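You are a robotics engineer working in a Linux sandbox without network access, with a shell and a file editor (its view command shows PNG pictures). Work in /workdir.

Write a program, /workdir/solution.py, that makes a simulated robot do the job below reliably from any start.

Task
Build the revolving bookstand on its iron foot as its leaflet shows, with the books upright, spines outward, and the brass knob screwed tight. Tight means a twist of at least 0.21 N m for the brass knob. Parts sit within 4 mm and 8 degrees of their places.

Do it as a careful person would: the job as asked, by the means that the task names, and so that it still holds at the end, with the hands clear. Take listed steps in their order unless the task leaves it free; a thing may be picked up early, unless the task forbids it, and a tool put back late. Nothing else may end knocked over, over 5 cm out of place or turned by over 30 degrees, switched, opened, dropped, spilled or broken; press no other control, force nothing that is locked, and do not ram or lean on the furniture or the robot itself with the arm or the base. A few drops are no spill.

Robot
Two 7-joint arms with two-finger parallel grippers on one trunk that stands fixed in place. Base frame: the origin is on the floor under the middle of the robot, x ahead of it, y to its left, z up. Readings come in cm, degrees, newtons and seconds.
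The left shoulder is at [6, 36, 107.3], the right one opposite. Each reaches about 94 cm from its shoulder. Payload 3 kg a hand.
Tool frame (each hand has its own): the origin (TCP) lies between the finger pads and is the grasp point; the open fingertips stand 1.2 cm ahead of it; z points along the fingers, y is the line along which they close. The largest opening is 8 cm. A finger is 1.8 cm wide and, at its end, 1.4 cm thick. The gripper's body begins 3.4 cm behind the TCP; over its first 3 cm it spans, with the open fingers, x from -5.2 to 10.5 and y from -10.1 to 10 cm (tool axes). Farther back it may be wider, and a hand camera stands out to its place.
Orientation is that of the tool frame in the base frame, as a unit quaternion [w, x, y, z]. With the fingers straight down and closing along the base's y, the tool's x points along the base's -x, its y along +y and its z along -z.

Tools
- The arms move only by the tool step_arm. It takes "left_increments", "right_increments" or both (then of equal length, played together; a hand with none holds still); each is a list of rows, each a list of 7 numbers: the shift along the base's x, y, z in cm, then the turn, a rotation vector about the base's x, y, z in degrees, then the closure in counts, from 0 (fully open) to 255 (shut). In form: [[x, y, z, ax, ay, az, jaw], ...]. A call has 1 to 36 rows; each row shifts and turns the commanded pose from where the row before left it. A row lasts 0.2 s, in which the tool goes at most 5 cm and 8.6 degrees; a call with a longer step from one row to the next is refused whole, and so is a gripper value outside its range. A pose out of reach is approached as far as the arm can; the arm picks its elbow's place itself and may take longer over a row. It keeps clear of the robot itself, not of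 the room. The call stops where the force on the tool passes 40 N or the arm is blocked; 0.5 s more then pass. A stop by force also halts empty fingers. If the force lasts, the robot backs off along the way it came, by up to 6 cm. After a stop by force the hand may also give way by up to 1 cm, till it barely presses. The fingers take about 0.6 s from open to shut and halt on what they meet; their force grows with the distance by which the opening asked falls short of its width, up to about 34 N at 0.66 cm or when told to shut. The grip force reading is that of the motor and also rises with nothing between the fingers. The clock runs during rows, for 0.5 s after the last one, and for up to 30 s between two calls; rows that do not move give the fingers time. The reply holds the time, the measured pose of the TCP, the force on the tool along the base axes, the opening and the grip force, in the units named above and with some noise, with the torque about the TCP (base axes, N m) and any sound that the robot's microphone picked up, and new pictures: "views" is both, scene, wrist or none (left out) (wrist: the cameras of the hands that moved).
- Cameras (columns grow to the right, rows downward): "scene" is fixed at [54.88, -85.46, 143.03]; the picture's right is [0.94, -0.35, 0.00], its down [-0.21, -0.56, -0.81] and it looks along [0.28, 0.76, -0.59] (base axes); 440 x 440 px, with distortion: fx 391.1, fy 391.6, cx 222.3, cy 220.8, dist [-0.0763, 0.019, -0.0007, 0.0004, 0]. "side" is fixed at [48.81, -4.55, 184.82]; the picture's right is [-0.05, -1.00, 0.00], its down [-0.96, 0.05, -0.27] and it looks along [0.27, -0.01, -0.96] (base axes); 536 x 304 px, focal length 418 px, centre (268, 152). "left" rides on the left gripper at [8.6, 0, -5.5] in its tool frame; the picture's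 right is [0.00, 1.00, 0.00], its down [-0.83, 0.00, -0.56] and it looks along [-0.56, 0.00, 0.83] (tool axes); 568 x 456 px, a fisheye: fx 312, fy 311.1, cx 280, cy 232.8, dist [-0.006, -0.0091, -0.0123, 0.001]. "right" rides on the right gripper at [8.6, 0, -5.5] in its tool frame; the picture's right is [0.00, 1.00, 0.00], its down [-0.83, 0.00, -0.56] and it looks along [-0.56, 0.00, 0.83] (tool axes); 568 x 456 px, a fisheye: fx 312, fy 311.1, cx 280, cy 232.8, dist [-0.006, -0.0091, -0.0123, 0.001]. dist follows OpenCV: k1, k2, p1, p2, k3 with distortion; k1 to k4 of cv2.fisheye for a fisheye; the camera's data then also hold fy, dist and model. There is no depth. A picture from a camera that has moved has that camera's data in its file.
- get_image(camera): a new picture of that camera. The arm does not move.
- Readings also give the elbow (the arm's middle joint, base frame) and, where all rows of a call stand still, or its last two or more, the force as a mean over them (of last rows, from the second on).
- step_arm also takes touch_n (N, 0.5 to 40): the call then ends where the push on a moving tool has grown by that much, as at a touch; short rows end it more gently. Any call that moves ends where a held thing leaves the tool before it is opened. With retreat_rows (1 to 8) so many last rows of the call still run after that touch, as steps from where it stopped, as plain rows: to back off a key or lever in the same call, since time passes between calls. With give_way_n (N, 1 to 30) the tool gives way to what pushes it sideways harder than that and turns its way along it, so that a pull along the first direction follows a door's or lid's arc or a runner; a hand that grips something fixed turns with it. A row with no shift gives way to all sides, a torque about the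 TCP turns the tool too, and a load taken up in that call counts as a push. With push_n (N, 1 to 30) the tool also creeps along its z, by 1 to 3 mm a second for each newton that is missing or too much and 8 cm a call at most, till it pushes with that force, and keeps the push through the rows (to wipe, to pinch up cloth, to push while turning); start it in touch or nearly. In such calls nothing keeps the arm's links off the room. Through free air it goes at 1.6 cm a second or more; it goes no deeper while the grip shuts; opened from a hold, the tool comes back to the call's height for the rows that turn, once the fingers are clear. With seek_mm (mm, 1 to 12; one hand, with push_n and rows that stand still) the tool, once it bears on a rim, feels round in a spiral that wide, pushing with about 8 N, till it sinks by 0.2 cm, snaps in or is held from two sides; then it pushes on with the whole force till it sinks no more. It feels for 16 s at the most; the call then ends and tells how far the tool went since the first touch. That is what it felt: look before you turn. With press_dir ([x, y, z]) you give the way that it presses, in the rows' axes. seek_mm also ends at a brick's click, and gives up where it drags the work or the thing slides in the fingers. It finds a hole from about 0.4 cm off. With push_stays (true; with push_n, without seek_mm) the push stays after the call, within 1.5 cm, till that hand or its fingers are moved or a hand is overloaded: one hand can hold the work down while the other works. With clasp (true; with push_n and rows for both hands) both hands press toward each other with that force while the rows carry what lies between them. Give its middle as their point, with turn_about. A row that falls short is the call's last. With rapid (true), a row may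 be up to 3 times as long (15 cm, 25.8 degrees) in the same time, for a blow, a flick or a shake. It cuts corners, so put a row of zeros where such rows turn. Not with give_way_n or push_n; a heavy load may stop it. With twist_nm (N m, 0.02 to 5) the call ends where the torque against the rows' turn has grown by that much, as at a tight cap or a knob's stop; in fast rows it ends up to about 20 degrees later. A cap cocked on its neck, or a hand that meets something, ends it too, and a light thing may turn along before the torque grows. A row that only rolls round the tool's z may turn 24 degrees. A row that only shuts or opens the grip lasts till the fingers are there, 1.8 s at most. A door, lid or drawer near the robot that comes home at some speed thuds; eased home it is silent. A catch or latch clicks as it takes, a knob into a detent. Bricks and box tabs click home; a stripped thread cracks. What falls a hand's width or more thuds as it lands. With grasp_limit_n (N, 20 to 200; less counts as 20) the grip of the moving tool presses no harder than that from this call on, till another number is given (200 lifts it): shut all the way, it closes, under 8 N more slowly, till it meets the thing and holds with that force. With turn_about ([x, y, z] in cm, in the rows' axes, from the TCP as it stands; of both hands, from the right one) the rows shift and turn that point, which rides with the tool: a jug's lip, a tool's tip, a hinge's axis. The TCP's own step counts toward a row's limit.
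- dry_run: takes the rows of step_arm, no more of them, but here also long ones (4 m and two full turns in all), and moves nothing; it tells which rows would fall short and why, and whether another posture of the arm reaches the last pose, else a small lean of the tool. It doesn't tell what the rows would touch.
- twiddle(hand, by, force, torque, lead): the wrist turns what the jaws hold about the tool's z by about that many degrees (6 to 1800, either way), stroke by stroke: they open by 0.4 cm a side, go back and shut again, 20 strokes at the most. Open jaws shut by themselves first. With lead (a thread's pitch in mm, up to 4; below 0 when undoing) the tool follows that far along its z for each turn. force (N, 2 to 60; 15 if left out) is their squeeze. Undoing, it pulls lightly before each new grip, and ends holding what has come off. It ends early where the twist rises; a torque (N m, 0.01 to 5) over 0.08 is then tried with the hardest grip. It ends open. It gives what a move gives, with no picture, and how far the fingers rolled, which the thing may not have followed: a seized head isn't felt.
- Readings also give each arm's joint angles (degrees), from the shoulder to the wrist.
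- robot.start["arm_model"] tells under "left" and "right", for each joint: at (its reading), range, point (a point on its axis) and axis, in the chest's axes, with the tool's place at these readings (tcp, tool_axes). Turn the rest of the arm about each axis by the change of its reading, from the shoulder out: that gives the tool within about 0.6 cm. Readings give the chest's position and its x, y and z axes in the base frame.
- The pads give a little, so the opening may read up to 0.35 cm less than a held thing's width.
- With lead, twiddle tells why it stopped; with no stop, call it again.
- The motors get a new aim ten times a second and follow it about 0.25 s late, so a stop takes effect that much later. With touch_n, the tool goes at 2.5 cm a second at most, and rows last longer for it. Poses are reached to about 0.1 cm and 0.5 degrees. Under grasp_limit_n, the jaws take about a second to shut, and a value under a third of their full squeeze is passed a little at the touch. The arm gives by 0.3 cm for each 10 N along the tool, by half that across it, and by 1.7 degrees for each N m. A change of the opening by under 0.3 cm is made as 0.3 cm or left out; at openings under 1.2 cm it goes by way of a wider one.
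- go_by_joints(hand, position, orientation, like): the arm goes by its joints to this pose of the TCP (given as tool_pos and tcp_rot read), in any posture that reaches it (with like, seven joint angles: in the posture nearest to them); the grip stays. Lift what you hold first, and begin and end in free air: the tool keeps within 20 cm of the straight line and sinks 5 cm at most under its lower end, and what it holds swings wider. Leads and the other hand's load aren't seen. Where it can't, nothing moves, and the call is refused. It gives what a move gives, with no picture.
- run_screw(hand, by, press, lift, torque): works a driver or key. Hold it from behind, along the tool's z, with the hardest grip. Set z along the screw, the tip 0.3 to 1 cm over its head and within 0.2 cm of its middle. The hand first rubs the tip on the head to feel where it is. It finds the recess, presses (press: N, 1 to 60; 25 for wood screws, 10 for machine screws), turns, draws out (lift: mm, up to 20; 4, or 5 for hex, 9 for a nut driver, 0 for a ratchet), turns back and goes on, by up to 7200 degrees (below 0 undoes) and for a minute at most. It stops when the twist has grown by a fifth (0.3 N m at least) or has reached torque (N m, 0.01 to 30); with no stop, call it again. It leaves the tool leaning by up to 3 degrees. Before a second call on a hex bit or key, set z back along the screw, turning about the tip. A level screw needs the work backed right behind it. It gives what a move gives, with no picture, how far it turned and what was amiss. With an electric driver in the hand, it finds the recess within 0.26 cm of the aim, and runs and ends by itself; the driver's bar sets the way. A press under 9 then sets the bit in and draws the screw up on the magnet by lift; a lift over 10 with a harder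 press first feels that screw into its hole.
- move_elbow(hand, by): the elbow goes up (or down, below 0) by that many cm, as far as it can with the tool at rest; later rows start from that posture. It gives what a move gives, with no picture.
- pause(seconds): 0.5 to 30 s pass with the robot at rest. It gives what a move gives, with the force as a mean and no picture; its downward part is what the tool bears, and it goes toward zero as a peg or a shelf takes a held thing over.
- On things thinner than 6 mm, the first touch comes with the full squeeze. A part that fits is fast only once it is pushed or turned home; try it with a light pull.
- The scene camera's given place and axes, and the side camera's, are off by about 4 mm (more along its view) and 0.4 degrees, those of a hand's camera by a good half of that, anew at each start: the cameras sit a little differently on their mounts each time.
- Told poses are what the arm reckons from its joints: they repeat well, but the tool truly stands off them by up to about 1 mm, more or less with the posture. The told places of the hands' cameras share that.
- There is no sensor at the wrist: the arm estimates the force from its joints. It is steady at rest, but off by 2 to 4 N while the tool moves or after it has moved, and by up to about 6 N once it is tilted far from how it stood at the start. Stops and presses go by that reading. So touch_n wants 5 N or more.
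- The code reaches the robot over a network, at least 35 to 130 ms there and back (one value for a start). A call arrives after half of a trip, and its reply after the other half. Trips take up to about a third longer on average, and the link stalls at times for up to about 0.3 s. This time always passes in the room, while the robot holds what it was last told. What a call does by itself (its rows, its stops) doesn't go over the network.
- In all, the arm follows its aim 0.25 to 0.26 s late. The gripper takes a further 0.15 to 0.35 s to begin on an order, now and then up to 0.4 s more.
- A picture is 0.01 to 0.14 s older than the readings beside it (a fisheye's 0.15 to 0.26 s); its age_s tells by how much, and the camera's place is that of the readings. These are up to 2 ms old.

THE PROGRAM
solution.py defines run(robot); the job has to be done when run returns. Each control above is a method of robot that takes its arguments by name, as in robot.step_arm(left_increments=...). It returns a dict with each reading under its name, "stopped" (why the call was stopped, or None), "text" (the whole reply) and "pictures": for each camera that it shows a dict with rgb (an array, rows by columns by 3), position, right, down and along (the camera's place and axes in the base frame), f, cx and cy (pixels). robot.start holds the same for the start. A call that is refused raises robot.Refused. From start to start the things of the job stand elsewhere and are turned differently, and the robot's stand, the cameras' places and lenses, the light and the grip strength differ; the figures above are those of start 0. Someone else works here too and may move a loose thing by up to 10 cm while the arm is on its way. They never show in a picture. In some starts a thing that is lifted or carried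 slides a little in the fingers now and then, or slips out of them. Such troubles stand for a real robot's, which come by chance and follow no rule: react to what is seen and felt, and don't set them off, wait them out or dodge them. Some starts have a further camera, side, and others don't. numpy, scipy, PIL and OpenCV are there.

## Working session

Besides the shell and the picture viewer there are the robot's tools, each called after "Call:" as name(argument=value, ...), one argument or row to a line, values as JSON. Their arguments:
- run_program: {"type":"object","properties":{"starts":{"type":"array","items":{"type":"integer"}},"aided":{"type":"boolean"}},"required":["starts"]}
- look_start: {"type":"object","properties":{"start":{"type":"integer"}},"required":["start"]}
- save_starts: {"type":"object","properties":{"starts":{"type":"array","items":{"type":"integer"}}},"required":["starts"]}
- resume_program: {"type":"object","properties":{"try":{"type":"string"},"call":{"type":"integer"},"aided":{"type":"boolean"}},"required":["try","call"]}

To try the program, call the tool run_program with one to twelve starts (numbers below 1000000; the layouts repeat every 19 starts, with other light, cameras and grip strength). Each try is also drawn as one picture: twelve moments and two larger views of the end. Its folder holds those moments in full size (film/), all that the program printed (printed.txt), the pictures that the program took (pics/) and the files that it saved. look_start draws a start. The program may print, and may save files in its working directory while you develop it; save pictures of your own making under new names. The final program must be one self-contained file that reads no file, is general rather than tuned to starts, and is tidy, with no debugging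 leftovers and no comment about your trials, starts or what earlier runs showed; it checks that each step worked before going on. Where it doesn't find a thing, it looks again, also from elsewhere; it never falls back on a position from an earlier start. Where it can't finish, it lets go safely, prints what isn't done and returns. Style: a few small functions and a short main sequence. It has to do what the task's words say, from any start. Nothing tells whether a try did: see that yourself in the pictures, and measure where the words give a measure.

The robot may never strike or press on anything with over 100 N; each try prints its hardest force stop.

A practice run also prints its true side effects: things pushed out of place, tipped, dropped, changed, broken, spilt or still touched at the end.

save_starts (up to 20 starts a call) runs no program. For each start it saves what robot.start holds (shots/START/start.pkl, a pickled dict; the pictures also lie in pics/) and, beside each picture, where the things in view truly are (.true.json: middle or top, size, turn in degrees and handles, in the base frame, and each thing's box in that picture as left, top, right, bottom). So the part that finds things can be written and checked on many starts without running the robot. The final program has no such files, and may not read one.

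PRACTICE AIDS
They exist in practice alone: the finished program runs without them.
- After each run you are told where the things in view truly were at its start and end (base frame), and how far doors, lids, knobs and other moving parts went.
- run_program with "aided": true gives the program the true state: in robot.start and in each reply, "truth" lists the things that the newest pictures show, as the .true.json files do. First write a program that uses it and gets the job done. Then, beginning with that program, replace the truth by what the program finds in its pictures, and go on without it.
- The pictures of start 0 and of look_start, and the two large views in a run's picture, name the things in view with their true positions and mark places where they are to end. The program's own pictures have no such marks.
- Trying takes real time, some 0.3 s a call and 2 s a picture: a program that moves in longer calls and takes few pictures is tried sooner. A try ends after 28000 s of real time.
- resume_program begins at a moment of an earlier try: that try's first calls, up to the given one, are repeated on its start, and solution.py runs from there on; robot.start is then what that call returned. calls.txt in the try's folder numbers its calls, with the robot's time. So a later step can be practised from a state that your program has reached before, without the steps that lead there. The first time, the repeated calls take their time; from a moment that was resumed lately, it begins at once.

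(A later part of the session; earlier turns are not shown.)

```bash
cd /workdir && wc -l src/*.py && ls dev
```

```text
   92 src/a_base.py
  164 src/b_shapes.py
  276 src/c_vision.py
  115 src/d_arm.py
   79 src/e_books.py
  148 src/f_find.py
  153 src/g_plan.py
  235 src/h_bench.py
  201 src/i_hands.py
  246 src/j_job.py
 1709 total
P_left.pkl
P_right.pkl
_a.py
ba.py
ba0.py
build.sh
cam.py
e1.py
e2.py
e3.py
e4.py
e5.py
e6.py
e7.py
e8.py
e9.py
k1.py
k2.py
k3.py
kall.sh
kin.py
kview.py
lay
lg.sh
log.py
m1.py
m2.py
m3.py
m4.py
m5.py
m6.py
m7.py
meas.py
mont.py
off.py
old_turn
p1.py
pics.py
rep.py
res.py
resurvey.py
s1.py
s2.py
st.py
sub.py
t1.py
t10.py
t11.py
t12.py
t2.py
t20.py
t21.py
t22.py
t2b.py
t3.py
t4.py
t5.py
t6.py
t7.py
t8.py
t9.py
tp.py
tr.py
watch.py
x1.py
x1a.py
x1b.py
x2.py
x2b.py
x3.py
x4.py
xlib.py
xv.sh
```

```bash
cd /workdir && cat src/i_hands.py
```

```text
# ---------------------------------------------------------------- handling

IN_HAND = (0.1, 0.03, 0.003, 0.3, 1, 0.5)
SLID = (0.5, 0.03, 0.5, 0.3, 8, 0.5)
ROCKING = (0.1, 0.1, 0.1, 3, 3, 2)

# A shelf that is pushed askew has to be let back at this stride: if it drops, it throws the posts out.
EASY = 0.1

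# A book's front corner goes past its neighbour's spine first, and then keeps close to it to miss the post.
WAY_IN = [(4.8, -0.4, 13), (3, -0.4, 13), (3, 0.05, 13), (2.9, 0.2, 0), (2.3, 0.2, 0), (1.2, 0, 0), (0, 0, 0)]


def pick(bench, plan):
    """Take hold of the part, after a last look. Tells whether it was still as the plan had it."""
    arm, part, before, colour = plan.arm, plan.part, plan.part.pose, plan.part.colour
    relief = bench.relief([part])
    arm.grip(plan.width + GAP)
    bench.travel(arm, raised(part.pose @ plan.grasp[None], plan.width, relief)[0][0] @ BACKED)
    view = bench.confirm(arm, part)
    if part.kind == "book":
        read_book(part, [view], bench.parts)
        name_colours(bench.all("book"))
    if part.colour != colour or not part.is_at(before, 1, 10):
        return False
    hand = raised(part.pose @ plan.grasp[None], plan.width, relief)[0][0]
    arm.move(hand @ BACKED, hand, touch_n=8)
    if length(arm.pose[:3, 3] - hand[:3, 3]) > 0.45:
        raise Trouble(f"the fingers met something on their way to the {part}")
    arm.grip(0)
    if not -0.5 < arm.opening - plan.width < 0.3:
        bench.ghosts.append(Part(part.kind, part.pose))
        raise Trouble(f"the fingers missed the {part}")
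    arm.load, arm.hold, arm.source = part, inverse(arm.pose) @ part.pose, arm.pose
    return True


def look_at_load(bench, arm):
    """Find out how the load sits in the fingers."""
    view, part = arm.view(), arm.load
    before = part.pose
    refit(part, [before], [view], bench.parts, IN_HAND, arm.pose)
    if part.support < 0.65:
        slid = part.twin()
        refit(slid, [arm.pose @ shift(z=down) @ turn(y=swing) @ arm.hold for down in (0, 0.4, 0.8) for swing in (0, -5, 5)],
              [view], [other for other in bench.parts if other is not part], SLID, arm.pose)
        if slid.support > part.support + 0.1:
            part.pose = slid.pose
    arm.hold = inverse(arm.pose) @ part.pose
    return view


def carry(bench, arm, pose):
    """Lift the load clear, and take it to the pose."""
    arm.go(nudged(arm.aim, np.r_[1.7 * (arm.load.pose[:3, 2] if tilt_of(arm.load.pose) < 15 else UP), 0, 0, 0]), stride=1)
    look_at_load(bench, arm)
    bench.travel(arm, pose @ inverse(arm.hold))


def release(arm, gap=GAP):
    """Open the fingers a little and back off."""
    width, arm.load = arm.opening, None
    arm.grip(width + gap)
    arm.go(arm.aim @ BACKED, stride=1.5)


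def set_down(bench, arm, pose):
    """Lower the load, which hangs just above the pose, till it rests, and let go."""
    part = arm.load
    look_at_load(bench, arm)
    hand = pose @ inverse(arm.hold)
    arm.move(shift(z=0.8) @ hand, touch_n=8)
    arm.move(shift(z=-0.1) @ hand, stride=0.3, touch_n=8)
    release(arm)
    part.pose = part.shape.resting(shift(z=-pose[2, 3]) @ pose, carry_points(pose, part.shape.cloud)[:, 2].min())
    bench.confirm(arm, part)


def steer(arm, pose):
    """Bring the load's lower end to the pose, as closely as the sticking joints allow."""
    arm.aim = arm.pose
    arm.move(pose @ inverse(arm.hold), touch_n=8)
    for _ in range(3):
        error = (pose - arm.load.pose)[:2, 3]
        if length(error) > 0.03 and not arm.stopped:
            arm.move(shift(*0.6 * error) @ arm.aim)


def sight(bench, arm, base):
    """Look at the load and at what it goes on in one picture, so that the camera's errors cancel."""
    view = look_at_load(bench, arm)
    if base.kind == "shelf" and bench.follow_shelf([view]) < SURE and base.seen > 25:
        if bench.follow_shelf([view], range(-12, 13, 3)) < LIKELY:
            raise Trouble("the stand isn't where it was")


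def height_over(bench, arm, base, seat):
    """How far the load stands above its seat. The shelf rocks if the load bears on it."""
    rocked, view = Part(base.kind, base.pose), arm.view()
    if arm.load.kind in ("divider", "post"):
        fit([rocked], [view], [part for part in bench.parts if part is not base], ROCKING)
    return (inverse(rocked.pose @ seat) @ arm.load.pose)[2, 3], view


def insert(bench, arm, place, seat):
    """Lower the load into its seat, which is given in the frame of the part below. After a miss,
    look again and try a little to the side. A load that twice meets the rim at the same wrong height
    is nearer to the camera than was thought, or farther."""
    part, base = arm.load, bench.base(place)
    sight(bench, arm, base)
    arm.go(base.pose @ seat @ shift(z=place.entry[2] - 0.4) @ inverse(arm.hold), touch_n=8)
    heights = []
    for offset in np.repeat(SPIRAL[:5], 2, 0) * (0.1 if part.kind in ("shelf", "knob") else 0.04):
        sight(bench, arm, base)
        if part.kind == "top":
            arm.move(base.pose @ seat @ shift(z=place.depth + 0.5) @ inverse(arm.hold), touch_n=6)
        steer(arm, shift(*offset) @ base.pose @ seat @ shift(z=place.depth + 0.15))
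        home = shift(z=-place.depth - 0.05) @ arm.aim
        for stride in (0.2, EASY):
            arm.move(home, stride=stride, touch_n=6)
            height, view = height_over(bench, arm, base, seat)
            if height < 0.3 or (part.kind == "knob" and height < place.depth - 0.2):
                return
            if height > place.depth - 0.25:
                break
        heights.append(height)
        if len(heights) > 1 and abs(height - heights[-2]) < 0.1 < abs(height - place.depth) - 0.1:
            ray = part.pose[:3, 3] - view.eye
            part.pose = shift(*ray / ray[2] * np.clip(place.depth - height, -0.5, 0.5)) @ part.pose
            arm.hold = inverse(arm.pose) @ part.pose
        arm.move(shift(z=(base.pose @ seat)[2, 3] + place.depth + 0.5 - part.pose[2, 3]) @ arm.aim, stride=EASY)
    raise Trouble(f"the {part} doesn't go into its place")


def slide_in(bench, arm, place, seat):
    """Slide the held book into its bay as far as there is room for the fingers."""
    shelf, corner = bench.one("shelf"), shift(-2.73, 1.48)
    way = seat @ np.array([corner @ shift(x, y, place.entry[2]) @ turn(z=yaw) for x, y, yaw in WAY_IN]) @ inverse(corner)
    for _ in range(3):
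        sight(bench, arm, shelf)
        steer(arm, shelf.pose @ way[0])
        hands = shelf.pose @ way @ inverse(arm.hold)
        if arm.move(hands[1:], stride=0.3, pace=2.5, touch_n=8):
            return arm.move(shift(z=0.12 - place.entry[2]) @ hands[-1], stride=EASY)
        arm.move(hands[0], stride=EASY, pace=1)
    raise Trouble(f"the {arm.load} doesn't go into its bay")


def push_home(bench, book, place):
    """Push a book that sticks out of its bay in by the spine, with the fingers shut."""
    shelf = bench.one("shelf")
    out = (inverse(shelf.pose @ place.pose) @ book.pose)[0, 3]
    for lean in (15, 10, 5):
        tip = hand_pose(3.68 + lean / 60, 0, 5.5, 180, lean)
        hands = shelf.pose @ place.pose @ np.array([shift(x) @ tip for x in (0, out + 0.9)])
        arms = [arm for arm in bench.arms if arm.reaches(hands, 0.5).all()]
        if arms:
            break
    else:
        raise Trouble(f"the {book} is out of reach")
    arm = min(arms, key=lambda arm: length(arm.aim[:3, 3] - hands[0, :3, 3]))
    arm.grip(0.6)
    bench.travel(arm, shelf.pose @ place.pose @ shift(out + 0.9) @ tip)
    arm.move(shelf.pose @ place.pose @ tip, stride=0.25, touch_n=12)
    arm.move(nudged(arm.aim, np.r_[0.6 * (shelf.pose @ place.pose)[:3, 0], 0, 0, 0]), stride=EASY)
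    arm.go(*(shelf.pose @ place.pose @ shift(out + 0.9, 0, lift) @ tip for lift in (0, 4)), stride=1.5)
    bench.check(arm, book, place)


def steady_stand(bench, arm):
    """Put a fingertip against the top plate's edge, near a corner, so that the stand can't turn with the knob."""
    hands = bench.one("top").pose @ QUARTERS @ shift(-7.7, -6, 0.6) @ turn(z=20) @ hand_pose(-1.5, -4.5, 0, 0, 45)
    hand = hands[np.argmin(arm.sign * hands[:, 1, 2])]
    arm.grip(8)
    bench.travel(arm, hand @ shift(z=-10), alone=False)
    arm.go(hand @ shift(z=-1.5), touch_n=7)
    arm.move(hand, stride=0.2, touch_n=7)


def screw_on(bench, arm, place):
    """Start the held knob on its thread, unless it is on it already, and run it down till it is tight."""
    knob, shelf, helper = arm.load, bench.one("shelf"), next(other for other in bench.arms if other is not arm)
    if not knob.is_at(shelf.pose @ place.pose, 0.6, 8):
        hands = shelf.pose @ place.pose @ shift(*place.entry) @ spins(15) @ inverse(arm.hold)
        wound = max(hands, key=lambda hand: arm.coordinates(hand)[5] + 999 * arm.reaches(hand))
        carry(bench, arm, wound @ arm.hold)
        insert(bench, arm, place, place.pose @ turn(z=yaw_of(inverse(shelf.pose) @ knob.pose)))
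        arm.move([arm.aim @ turn(z=angle) for angle in (100, 200, 290)], push_n=4, twist_nm=0.3)
    steady_stand(bench, helper)
    arm.load = None
    for _ in range(4):
        arm.read(bench.robot.twiddle(hand=arm.side, by=1080, lead=1.25, torque=0.28))
        bench.tight = "rose to the torque" in (arm.stopped or "")
        if bench.tight:
            break
    arm.aim, knob.pose = arm.pose, shelf.pose @ place.pose
    release(arm)
    helper.go(helper.aim @ shift(z=-10), stride=1)
    bench.surveyed = False
```

```bash
cd /workdir && cat src/j_job.py
```

```text
# ---------------------------------------------------------------- the job

def room_for(site, places=()):
    """Stand-ins for the finished stand, its shelf at the site, and for the way into these books' places."""
    return [Part("stand", site), *(Part("mouth", site @ place.pose @ shift(6.9, 0.2)) for place in places)]


def in_the_way(part, sites, places=()):
    """At which sites the part would be in the way of the stand, or of the books that go to these places."""
    points = carry_points(inverse(sites) @ part.pose, part.shape.sparse)
    if part.kind == "shelf":
        return (length(points[..., :2]) < 6.7).any(-1)
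    blocks = (np.abs(points[..., :2]) < 8.4).all(-1)
    for mouth in room_for(np.eye(4), places)[1:]:
        blocks |= inside(carry_points(inverse(mouth.pose), points), mouth.shape.cores)
    return blocks.any(-1)


def serves(arm, sites, place, reserve=0.7):
    """At which sites the arm can slide a book into this place and push it home."""
    hands = np.array([hand_pose(9.6, 0.7, 7.3, 193), hand_pose(9.6, 0, 11, 180), hand_pose(6.8, 0, 5.5, 180, 5)])
    return arm.reaches(sites[:, None] @ place.pose @ hands, reserve).all(1)


def detours(bench, sites):
    """For each site, how many books would have to be put down on their way to the stand."""
    count = np.zeros(len(sites))
    for book in bench.all("book"):
        index = [place.colour for place in BOOK_PLACES].index(book.colour)
        direct = np.any([arm.reaches(hand_pose(*book.middle() + 3.5 * UP), 3) & serves(arm, sites, BOOK_PLACES[index])
                         for arm in bench.arms], 0)
        count += ~direct + 0.7 * in_the_way(book, sites, BOOK_PLACES[:index])
    return count


def choose_site(bench):
    """Where the shelf is to be: with every bay in an arm's reach, and the least to be moved for it."""
    foot, mat = bench.one("foot"), bench.one("mat")
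    spots = [foot.pose[:2, 3], *itertools.product(np.arange(66, 70, 0.5), range(-3, 4))]
    sites = np.vstack([shift(*spot, MAT + 2) @ spins(3) for spot in spots])
    reserves = 0.9 + 0.5 * (sites[:, :2, 3] != spots[0]).any(1, keepdims=True)
    sites = sites[np.all([np.any([serves(arm, sites, place, reserves) for arm in bench.arms], 0) for place in BOOK_PLACES], 0)]
    moved = length(sites[:, :2, 3] - spots[0])
    costs = 12 * (moved > 0) + 0.2 * moved + 2 * np.maximum(68 - sites[:, 0, 3], 0)
    costs += 100 * ((np.abs(sites[:, 1, 3]) > 4) | (sites[:, 0, 3] < mat.pose[0, 3] - 10))
    costs += 6 * detours(bench, sites)
    for part in bench.all("knob", "top", "shelf", "divider rack", "post rack"):
        costs += {"knob": 5, "top": 15, "shelf": 30}.get(part.kind, 100) * in_the_way(part, sites, BOOK_PLACES)
    return sites[costs.argmin()]


def free_spots(bench, part, reserved, foci):
    """Places on the mat with room round them, away from the table's edge: a few near each focus."""
    others = bench.relief([part], 0.25, reserved).heights
    free = (np.abs(others - MAT) < 0.2) & (GRID[..., 0] > 57.5)
    room, spots = np.minimum(CELL * ndimage.distance_transform_edt(free), 6), []
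    for focus in 4 * foci:
        if room.max() > 3:
            spots.append(GRID[np.unravel_index(np.where(room > 3, room - 0.2 * length(GRID - focus), -np.inf).argmax(), CELLS)])
            room[length(GRID - spots[-1]) < 4] = 0
    return spots


def stations(bench, part, site, places=(), upright_only=False):
    """Goals on free spots of the mat, clear of the way to these places: one for each way the part can rest there."""
    shape, relief, roomy = part.shape, bench.relief([part], 0.75, room_for(site)), bench.relief([part], 1)
    sides = [] if part.kind == "post" else [np.eye(4)]
    if part.kind == "post" or (not upright_only and tilt_of(part.pose) > 20):
        sides += {"book": [turn(x=90), turn(x=-90), turn(y=90), turn(y=-90)], "divider": [turn(x=90)],
                  "post": [turn(x=90)], "knob": [turn(x=90)]}.get(part.kind, [])
    bound_for = site @ QUARTERS[COLOURS.index(part.colour)] @ shift(14) if part.colour else part.pose
    goals, foci = [], [bound_for[:2, 3], (60, 0), part.pose[:2, 3]]
    for spot, side, yaw in itertools.product(free_spots(bench, part, room_for(site, places), foci), sides, spins(30)):
        pose = shape.resting(yaw @ side)
        pose[:2, 3] = spot - pose[:2, 2] * shape.height / 2
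        if roomy.clearance(pose[None], shape.sparse) > -0.15 and not in_the_way(Part(part.kind, pose), site, places):
            goals.append(Goal(pose[None], 1.2 * UP, relief, 0.15 * length(spot - foci[0])))
    return goals


def seats(bench, places, part):
    """Goals for bringing the part to one of the places, the farthest first."""
    base, relief, goals = bench.base(places[0]), bench.relief([part]), []
    for place in places:
        pose, barred = base.pose @ place.pose, []
        if place.kind == "book":
            pose, barred = pose @ STICKING_OUT, [arm for arm in bench.arms if not serves(arm, base.pose[None], place, 0.4)]
        goals.append(Goal(pose[None], np.round(pose[:3, :3] @ place.entry, 1), relief,
                          -0.4 * length((pose - part.pose)[:2, 3]), place, barred))
    return goals


def covered(bench, part):
    """Whether the shelf hangs over some of the part."""
    if part.kind == "shelf" or not bench.occupant(PLACES[0]):
        return False
    points = carry_points(inverse(bench.one("shelf").pose) @ part.pose, part.shape.sparse)
    return inside(points, np.array([[(0, 0, -2), (7.8, 7.8, 2)]])).any()


def best_plan(bench, parts, find_goals, site=None):
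    """The best plan for any of the parts. With the stand's site given, it goes by way of stations if it must."""
    for indirect in (False, True)[:1 + (site is not None)]:
        plans = [plan_move(bench.arms, part, bench.relief([part]), goals, stations(bench, part, site) if indirect else [], bench.luck)
                 for part, goals in zip(parts, map(find_goals, parts)) if goals]
        if any(plans):
            return min(filter(None, plans), key=lambda plan: plan.cost)
    return None


def follow(bench, plan):
    """Take the part to a station or to its place."""
    arm, goal, place = plan.arm, plan.goal, plan.goal.place
    if not place:
        if pick(bench, plan):
            carry(bench, arm, shift(*goal.entry) @ plan.pose)
            set_down(bench, arm, plan.pose)
        return
    base = bench.base(place)
    seat = inverse(base.pose) @ plan.pose
    if place.kind in ("shelf", "top"):
        bench.travel(arm, shift(z=6) @ plan.pose @ plan.grasp)
        bench.confirm(arm, base)
    if not pick(bench, plan):
        return
    if place.kind == "knob":
        return screw_on(bench, arm, place)
    carry(bench, arm, shift(*goal.entry) @ base.pose @ seat)
    (slide_in if place.kind == "book" else insert)(bench, arm, place, seat)
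    release(arm, GAP / 2 if place.kind == "book" else GAP)
    if place.kind in ("divider", "post"):
        return bench.check(arm, plan.part, place)
    plan.part.pose = base.pose @ seat
    bench.confirm(arm, plan.part)


def put_aside(bench, parts, site):
    """Move one of the parts to a free spot. Tells whether that could be done."""
    places = [place for place in BOOK_PLACES if not bench.occupant(place)]
    for part in parts:
        plan = best_plan(bench, [part], lambda part: stations(bench, part, site, places, upright_only=True), site)
        if plan:
            follow(bench, plan)
            return True
    return False


def shut_in(bench, parts, site):
    """Those of the parts that the finished stand would keep the hands from."""
    relief = bench.relief([part for part in bench.parts if part.kind not in FIXTURES], 0.25, room_for(site))
    return [part for part in parts if part.kind != "shelf" and length(part.middle() - site[:3, 3]) < 24
            and np.isinf(Options(bench.arms, part.kind, [Goal(part.pose[None], UP, relief)], True).costs).all()]


def advance(bench, places):
    """Do the next thing that brings a part to one of these places."""
    kind, colour, foot = places[0].kind, places[0].colour, bench.one("foot")
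    if kind == "book" and bench.sticking_out(places[0]):
        return push_home(bench, bench.sticking_out(places[0]), places[0])
    site = choose_site(bench) if kind == "shelf" else bench.one("shelf").pose
    placed = bench.placed()
    for place in filter(bench.occupant, PLACES[1:-2]):
        bench.occupant(place).pose = bench.base(place).pose @ place.pose
    loose = [part for part in bench.parts if part.kind not in (*FIXTURES, "foot") and part not in placed]
    parts = [part for part in loose if (part.kind, part.colour) == (kind, colour)]
    if not parts:
        raise Trouble(f"can't find a {colour or 'loose'} {kind}")
    strays = [part for part in loose if in_the_way(part, site, places * (kind == "book"))] + shut_in(bench, loose, site)
    if put_aside(bench, [part for part in strays if part not in parts], site):
        return
    if kind == "shelf" and length((site - foot.pose)[:2, 3]) > 0:
        plan = best_plan(bench, [foot], lambda _: [Goal(shift(z=-2) @ site[None], 1.2 * UP, bench.relief([foot]))])
    else:
        foot.pose = shift(z=-2) @ site
        plan = best_plan(bench, [part for part in parts if part in strays] or parts, functools.partial(seats, bench, places), site)
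    if plan:
        return follow(bench, plan)
    neighbours = sorted((part for part in loose if part not in parts and part.kind == "book"),
                        key=lambda part: length(part.middle() - parts[0].middle()))
    bench.setbacks += 1
    if not put_aside(bench, [part for part in neighbours if length(part.middle() - parts[0].middle()) < 14], site):
        raise Trouble(f"no way to take the {parts[0]} to its place")


def let_go(bench):
    """Put back what a hand still holds, and draw both hands clear."""
    for arm in bench.arms:
        try:
            if arm.load:
                arm.move(shift(z=0.5) @ arm.aim, stride=EASY)
                carry(bench, arm, shift(z=1.8) @ arm.source @ arm.hold)
                arm.move(shift(z=1.1) @ arm.source, arm.source, stride=0.4, touch_n=7)
        except Trouble:
            if arm.load:
                arm.move(shift(z=MAT - arm.load.cloud()[:, 2].min()) @ arm.aim, touch_n=7)
        arm.load = None
        if arm.jaw == 255 and arm.opening > 0.3:
            arm.grip(arm.opening + GAP)
        if arm.aim[2, 3] < 98:
            arm.move(arm.aim @ shift(z=-0.6), stride=EASY)
            arm.move(arm.aim @ BACKED, stride=1.5)
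            arm.move(shift(z=100 - arm.aim[2, 3]) @ arm.aim)


def open_places(bench):
    """The empty places of the first step that isn't done."""
    for step in STEPS:
        places = [place for place in step if not bench.occupant(place)]
        if places:
            return places
    return []


def work(bench):
    """Do the next thing. Everything is looked over after a fall, and before the top plate hides it."""
    if not bench.surveyed or any(arm.heard for arm in bench.arms):
        return bench.survey()
    count, bench.setbacks = len(bench.placed()), bench.setbacks + 0.2
    if count:
        bench.name_bays()
    advance(bench, open_places(bench))
    if len(bench.placed()) > count:
        bench.setbacks, bench.ghosts = 0, []
        bench.surveyed &= len(bench.placed()) != len(PLACES) - 2


def run(robot):
    bench = Bench(robot)
    for _ in range(300):
        if (bench.tight and bench.surveyed) or bench.setbacks > 12:
            break
        try:
            work(bench)
        except (Trouble, robot.Refused) as trouble:
            print(trouble)
            if isinstance(trouble, Slip):
                bench.parts.remove(trouble.part)
            let_go(bench)
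            bench.surveyed, bench.setbacks = False, bench.setbacks + 1
    for arm in bench.arms:
        with contextlib.suppress(Trouble):
            bench.park(arm)
    undone = [f"{place.colour or ''} {place.kind}".strip() for place in PLACES if not bench.occupant(place)]
    print("Not in place: " + ", ".join(undone) if undone else "Done.")
```

```bash
cd /workdir && cat src/h_bench.py src/d_arm.py
```

```text
# ---------------------------------------------------------------- the leaflet

# A part's place on the shelf (the shelf's own: on the foot), where it comes in from, and how deep it sinks.
Place = collections.namedtuple("Place", "kind colour pose entry depth")
STEPS = [[Place("shelf", None, shift(z=2), (0, 0, 3.9), 3.1)],
         [Place("divider", None, bay @ shift(4.475, 1.095, 0.4), (1.2, 0, 1.8), 1.0) for bay in QUARTERS],
         [Place("post", None, bay @ shift(6.6, -6.6, 0.5), (0.9, -0.9, 1.7), 0.9) for bay in QUARTERS],
         *[[Place("book", colour, QUARTERS[COLOURS.index(colour)] @ shift(4.45, side, 1.4), (5, 0, 0.7), 0)]
           for colour in ("blue", "red", "green", "yellow") for side in (-1.03, -4.24)],
         [Place("top", None, shift(z=10), (0, 0, 4.2), 2.0)],
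         [Place("knob", None, shift(z=12.17), (0, 0, 2.2), 1.25)]]
PLACES = [place for step in STEPS for place in step]
BOOK_PLACES = [place for place in PLACES if place.kind == "book"]
STICKING_OUT = shift(x=2)

VIEWPOINTS = {"left": [(62, 24, 0), (67, 6, 0), (73, 8, -90), (77, -3, -180), (80, 20, -180), (71, 26, -100)],
              "right": [(64, -37, 0), (69, -19, 0), (75, -17, 90), (75, -15, 180), (82, -33, 180), (69, -39, 100)]}


# ---------------------------------------------------------------- the bench

class Bench:
    """What the robot knows of the parts, and how it learns more."""

    def __init__(self, robot):
        self.robot, self.arms = robot, [Arm(robot, side) for side in ("left", "right")]
        self.parts, self.ghosts, self.earliest, self.surveyed, self.tight = [], [], [], False, False
        self.setbacks, self.random = 0, np.random.default_rng(1)

    def all(self, *kinds):
        return [part for part in self.parts if part.kind in kinds]

    def one(self, kind):
        if not self.all(kind):
            raise Trouble(f"can't find the {kind}")
        return self.all(kind)[0]

    def luck(self, size):
        """Noise for the planner, so that it doesn't repeat what has just failed."""
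        return self.random.uniform(0, np.clip(1.5 * (self.setbacks - 0.7), 0, 12), size)

    # ------------------------------------------------------------ the stand

    def base(self, place):
        return self.one("foot" if place.kind == "shelf" else "shelf")

    def occupant(self, place):
        if not self.all("foot" if place.kind == "shelf" else "shelf"):
            return None
        pose, parts = self.base(place).pose @ place.pose, self.all(place.kind)
        if place.kind == "shelf":
            return next((part for part in parts if (np.abs(part.pose - pose)[:3, 3] < (2, 2, 0.5)).all()), None)
        if place.kind == "knob" and not self.tight:
            return None
        return next((part for part in parts if part.colour == place.colour and part.is_at(pose, 0.38, 7)), None)

    def sticking_out(self, place):
        """The book that stands part way in this place, if any."""
        pose = self.one("shelf").pose @ place.pose
        return next((book for book in self.all("book") for out in np.arange(0.3, 3.1, 0.2)
                     if book.colour == place.colour and book.is_at(pose @ shift(out), 0.45, 10)), None)

    def placed(self):
        return [part for part in map(self.occupant, PLACES) if part]

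    def riders(self):
        """The parts that rest on the shelf, and the foot under it."""
        if not self.occupant(PLACES[0]):
            return []
        back = inverse(self.one("shelf").pose)
        stand = np.array([[(0, 0, 9), (8, 8, 7.5)], [(0, 0, 0.5), (2, 2, 1)]])
        held = [arm.load for arm in self.arms]
        return [part for part in self.parts if part.kind != "shelf" and part not in held
                and inside(carry_points(back, part.middle()[None]), stand)]

    @contextlib.contextmanager
    def moving_shelf(self):
        """What rests on the shelf goes along with what is done to its pose meanwhile."""
        shelf, riders = self.one("shelf"), self.riders()
        before = shelf.pose
        try:
            yield shelf
        finally:
            for part in riders:
                part.pose = shelf.pose @ inverse(before) @ part.pose

    def follow_shelf(self, views, spread=()):
        """Fit the stand anew, also from a little aside and as turned by these angles."""
        with self.moving_shelf() as shelf:
            refit(shelf, [shelf.pose @ turn(z=angle) for angle in (0, *spread)], views, self.parts)
            if shelf.support < 0.6:
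                refit(shelf, [shift(*0.25 * offset) @ shelf.pose for offset in SPIRAL[:8]], views, self.parts, bias=0.06)
        return shelf.support

    def name_bays(self):
        """Of the shelf's four like poses, take the one that has the most books in their bays, or the easiest."""
        shelf = self.one("shelf")
        poses = shelf.pose @ QUARTERS
        worth = -0.1 * detours(self, poses)
        for index, shelf.pose in enumerate(poses):
            worth[index] += sum(bool(self.occupant(place) or self.sticking_out(place)) for place in BOOK_PLACES)
        shelf.pose = poses[worth.argmax()]

    # ------------------------------------------------------------ moving about

    def relief(self, without=(), margin=0.25, reserved=()):
        return Relief([part for part in [*self.parts, *reserved] if part not in without], margin)

    def park(self, arm):
        home = hand_pose(48, 48 * arm.sign, 105)
        if length(arm.aim[:3, 3] - home[:3, 3]) > 2:
            arm.go(*plan_route(arm, home, self.relief(margin=1)))
        if arm.wound_up:
            arm.unwind()

    def travel(self, arm, end, alone=True):
        """Bring the hand to end, gently where it comes down among the parts."""
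        for other in self.arms:
            if (arm.wound_up and not arm.load) if other is arm else alone:
                self.park(other)
        rise, across = plan_route(arm, end, self.relief([arm.load], 0.75))
        near = shift(z=min(across[-1, 2, 3] - end[2, 3], 3)) @ end
        arm.go(rise, across, near, stride=2.6 if arm.load else 3.8)
        if near[2, 3] > end[2, 3] + 0.05:
            arm.go(end, touch_n=10)

    # ------------------------------------------------------------ looking

    def tour(self, scatter):
        """Pictures of the whole bench, from viewpoints that are scattered by so much."""
        views = []
        for arm in self.arms:
            self.park(arm)
        for arm in self.arms:
            arm.jaw = 0
            for viewpoint in VIEWPOINTS[arm.side]:
                x, y, yaw = viewpoint + scatter * self.random.uniform((-6, -7, -20), (1, 7, 20))
                pose = hand_pose(x, y, 100, yaw, -15)
                if arm.reaches(pose):
                    arm.go(pose)
                    views.append(arm.view())
            self.park(arm)
        return views

    def close_ups(self, part):
        """Pictures of a part from several sides, by the arm that is best placed for them."""
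        hands = np.array([hand_pose(*part.middle() + 9 * UP, yaw, lean) for lean in (0, 20) for yaw in range(-180, 180, 30)])
        hands = shift(z=1.5) @ raised(hands, 8, self.relief(margin=1.5))[0]
        arm = max(self.arms, key=lambda arm: arm.reaches(hands, 2).sum() + arm.sign * hands[0, 1, 3] / 100)
        within = arm.reaches(hands, 2)
        within[12:] &= within[:12].sum() < 3
        hands, views = sorted(hands[within], key=lambda hand: arm.coordinates(hand)[5]), []
        for hand in hands[::len(hands) // 3 or 1]:
            self.travel(arm, hand)
            views.append(arm.view())
        return views

    def survey(self):
        """Look over the bench till all the parts are found, and closely at those that are in doubt."""
        views, examined = self.tour(0), []
        for rounds_left in range(4, -1, -1):
            complete, placed = self.recognise(views), self.placed()
            doubtful = [part for part in self.parts if part.kind not in FIXTURES and part not in placed
                        and (part.support < (LIKELY if part.kind == "post" else SURE) or tilt_of(part.pose) > 6 or part in self.riders() and part.kind != "foot")
                        and all(length(part.middle() - spot) > 2 for spot in examined)]
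            if not rounds_left or (complete and not doubtful):
                break
            examined += [part.middle() for part in doubtful]
            views += [view for part in doubtful for view in self.close_ups(part)] or self.tour(1)
        if not self.earliest and len(self.parts) == sum(COUNTS.values()):
            self.earliest = views
            for view in views:
                view.explain(self.parts, 7)
        self.surveyed = True
        for arm in self.arms:
            arm.heard = False

    def recognise(self, views):
        for view in views:
            view.explain([])
        if not self.all("shelf"):
            self.parts += [part for part in calibrate(views) if not any(map(part.overlaps, self.parts))]
        elif self.occupant(PLACES[0]):
            self.follow_shelf(views, range(-42, 45, 6))
        search = Search(views, self.ghosts, self.earliest)
        if self.occupant(PLACES[0]):
            hidden_by_top = bool(self.occupant(PLACES[-2]))
            search.found = [self.one("foot")] + [part for part in self.placed() if part.kind != "knob" and (
                hidden_by_top or part.kind == "shelf" or still_seated(part, views, self.parts))]
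        search.consider([part for part in self.parts if part not in search.found], self.parts, LIKELY)
        self.parts = search.found
        for kind in filter(search.missing, ("divider rack", "post rack")):
            search.seek_rack(kind)
        search.seek(standing, ("shelf", "top", "foot", "mat", "table"), LIKELY)
        search.consider([part for part in self.expected() if search.missing(part.kind)], self.parts, LIKELY)
        for stances in (standing, lying, leaning):
            search.seek(stances, COUNTS)
        search.make_do()
        for book in self.all("book"):
            read_book(book, views, self.parts)
        if self.all("book") and self.all("shelf"):
            name_colours(self.all("book"))
            self.name_bays()
        return not any(map(search.missing, COUNTS))

    def expected(self):
        """Parts as they would stand in the racks and on the stand."""
        parts = [part for rack in self.all("divider rack", "post rack") for part in rack_parts(rack)]
        for place in PLACES:
            if self.all("foot") and self.all("shelf"):
                parts += [Part(place.kind, self.base(place).pose @ place.pose @ shift(z=lift))
                          for lift in (0, place.depth) if place.depth or not lift]
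        return [part for part in parts if not any(map(part.overlaps, self.parts))]

    def check(self, arm, part, place):
        """Look whether a part that was just put in its place sits there."""
        view, part.pose = arm.view(), self.base(place).pose @ place.pose
        self.follow_shelf([view])
        if not still_seated(part, [view], self.parts):
            raise Trouble(f"the {part} doesn't seem to sit in its place")

    def confirm(self, arm, part):
        """Look at a part from where the hand is, and correct its pose."""
        view = arm.view()
        if part in self.riders():
            self.follow_shelf([view])
        before = part.pose
        with self.moving_shelf() if part.kind == "shelf" else contextlib.nullcontext():
            refit(part, [shift(*0.17 * offset) @ before for offset in SPIRAL], [view], self.parts)
        if part.support < POSSIBLE and part.seen > 6:
            self.ghosts.append(Part(part.kind, before))
            raise Trouble(f"the {part} isn't where it was expected")
        return view


# ---------------------------------------------------------------- arms

class Arm:
    """One arm: where it can go, and moves that keep track of its commanded pose."""

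    UPPER, FORE, FORE_BEND, WRIST_OFFSET, WRIST_TO_TCP = 32.66, 39.28, 12.1, 8.8, 21.04

    def __init__(self, robot, side):
        self.robot, self.side = robot, side
        self.sign = 1 if side == "left" else -1
        model = robot.start["arm_model"][side]
        self.shoulder = np.add(robot.start["chest position"], model["point"][0])
        self.roll_range = model["range"][6]
        self.jaw, self.mount, self.heard = 0, np.eye(4), False
        self.load = self.hold = self.source = None
        self.read(robot.start)
        self.aim = self.pose

    def read(self, reply):
        w, x, y, z = reply[self.side + "_tcp_rot"]
        self.pose = shift(*reply[self.side + "_tool_pos"])
        self.pose[:3, :3] = Rotation.from_quat([x, y, z, w]).as_matrix()
        self.opening = reply[self.side + "_opening"]
        self.wound_up = abs(reply[self.side + "_joint angles"][2]) > 45
        self.stopped = reply["stopped"] or ("out of reach" if "hand out of reach" in reply["text"] else None)
        self.heard |= "heard: thud" in reply["text"]
        if self.load:
            self.load.pose = self.pose @ self.hold

    def posture(self, poses):
        """With the elbow up: the wrist's distance from the shoulder, its bend and its roll."""
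        fingers = poses[..., :3, 2]
        flange = poses[..., :3, 3] - self.WRIST_TO_TCP * fingers - self.shoulder
        forearm = unit(flange * [1, 1, 0]) - 0.6 * UP
        for _ in range(4):
            outward = unit(forearm - dot(forearm, fingers)[..., None] * fingers)
            wrist = flange - self.WRIST_OFFSET * outward
            span = length(wrist)
            cosine = (span ** 2 + self.FORE ** 2 - self.UPPER ** 2) / (2 * span * self.FORE)
            slope = np.arcsin(wrist[..., 2] / span) - np.arccos(np.clip(cosine, -1, 1)) - np.radians(self.FORE_BEND)
            forearm = unit(wrist * [1, 1, 0]) * np.cos(slope)[..., None] + UP * np.sin(slope)[..., None]
        bend = np.degrees(np.arccos(np.clip(dot(forearm, fingers), -1, 1)))
        roll = np.degrees(np.arctan2(-dot(outward, poses[..., :3, 1]), -dot(outward, poses[..., :3, 0])))
        middle = np.mean(self.roll_range)
        return span, bend, middle + wrap(self.sign * roll - middle)

    def reaches(self, poses, reserve=0.7):
        span, bend, roll = self.posture(poses)
        low, high = self.roll_range
        return (span < self.UPPER + self.FORE - reserve) & (bend > 14) & (roll > low + 8) & (roll < high - 8)

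    def coordinates(self, pose):
        """Position, lean and yaw of a hand pose, the yaw unwound as the wrist has to take it."""
        upright, (x, y, _) = pose @ FINGERS_DOWN, pose[:3, 3] - self.shoulder
        rolled, middle = np.degrees(np.arctan2(y, x)) + self.sign * np.array([self.posture(pose)[2], np.mean(self.roll_range)])
        rough = rolled if abs(wrap(yaw_of(upright) - rolled)) < 90 else middle
        lean = unit(np.cross(UP, upright[:3, 2]))[:2] * tilt_of(upright)
        return np.r_[pose[:3, 3], lean, rough + wrap(yaw_of(upright) - rough)]

    def between(self, start, end, stride=2.5, pace=7.5):
        """Poses from start to end, a row apart."""
        first, last = self.coordinates(start), self.coordinates(end)
        count = int(np.ceil(max(length((last - first)[:3]) / stride, length((last - first)[3:]) / pace, 1)))
        steps = np.linspace(first, last, count + 1)[1:]
        leans = Rotation.from_rotvec(steps[:, 3:] * [1, 1, 0], degrees=True)
        poses = np.tile(np.eye(4), (count, 1, 1))
        poses[:, :3, :3] = (leans * Rotation.from_rotvec(steps[:, 3:] * UP, degrees=True)).as_matrix()
        poses[:, :3, 3] = steps[:, :3]
        return poses @ FINGERS_DOWN

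    def rows(self, legs, stride, pace):
        rows, last = [], self.aim
        for leg in legs:
            poses = np.reshape(leg, (-1, 4, 4))
            for waypoint in [*poses, poses[-1]]:
                for pose in self.between(last, waypoint, stride, pace):
                    rows.append([*map(float, step_between(last, pose)), self.jaw])
                    last = pose
        return rows, last

    def move(self, *legs, stride=3.5, pace=7.5, **options):
        """Go along the legs, each one pose or several, with a short halt after each; stride and pace
        are a row's longest shift and turn. Tells whether the hand got to the end."""
        rows, end = self.rows(legs or [self.aim], stride, pace)
        for first in range(0, len(rows), 36):
            self.read(self.robot.step_arm(**{self.side + "_increments": rows[first:first + 36]}, **options))
            if self.stopped:
                break
        off = length(step_between(self.pose, end).reshape(2, 3))
        self.aim = self.pose if self.stopped or (off > (0.12, 0.7)).any() else end
        if self.load and self.opening < 0.3:
            lost, self.load = self.load, None
            raise Slip(lost)
        return not self.stopped and (off < (0.7, 3)).all()

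    def go(self, *legs, **options):
        if not self.move(*legs, **options):
            raise Trouble(f"the {self.side} hand didn't get through ({self.stopped})")

    def unwind(self):
        """Bring the elbow back over the shoulder, with the hand where it is."""
        x, y, z, w = Rotation.from_matrix(self.pose[:3, :3]).as_quat().tolist()
        with contextlib.suppress(self.robot.Refused):
            self.read(self.robot.go_by_joints(hand=self.side, position=self.pose[:3, 3].tolist(),
                                              orientation=[w, x, y, z], like=[-16, -18, 0, 140, 0, 58, -16]))
        self.aim = self.pose

    def grip(self, opening):
        self.jaw = int(np.clip(round(255 * (1 - opening / 8)), 0, 255))
        self.move()

    def view(self):
        return View(self.robot.get_image(camera=self.side)["pictures"][self.side], self)
```

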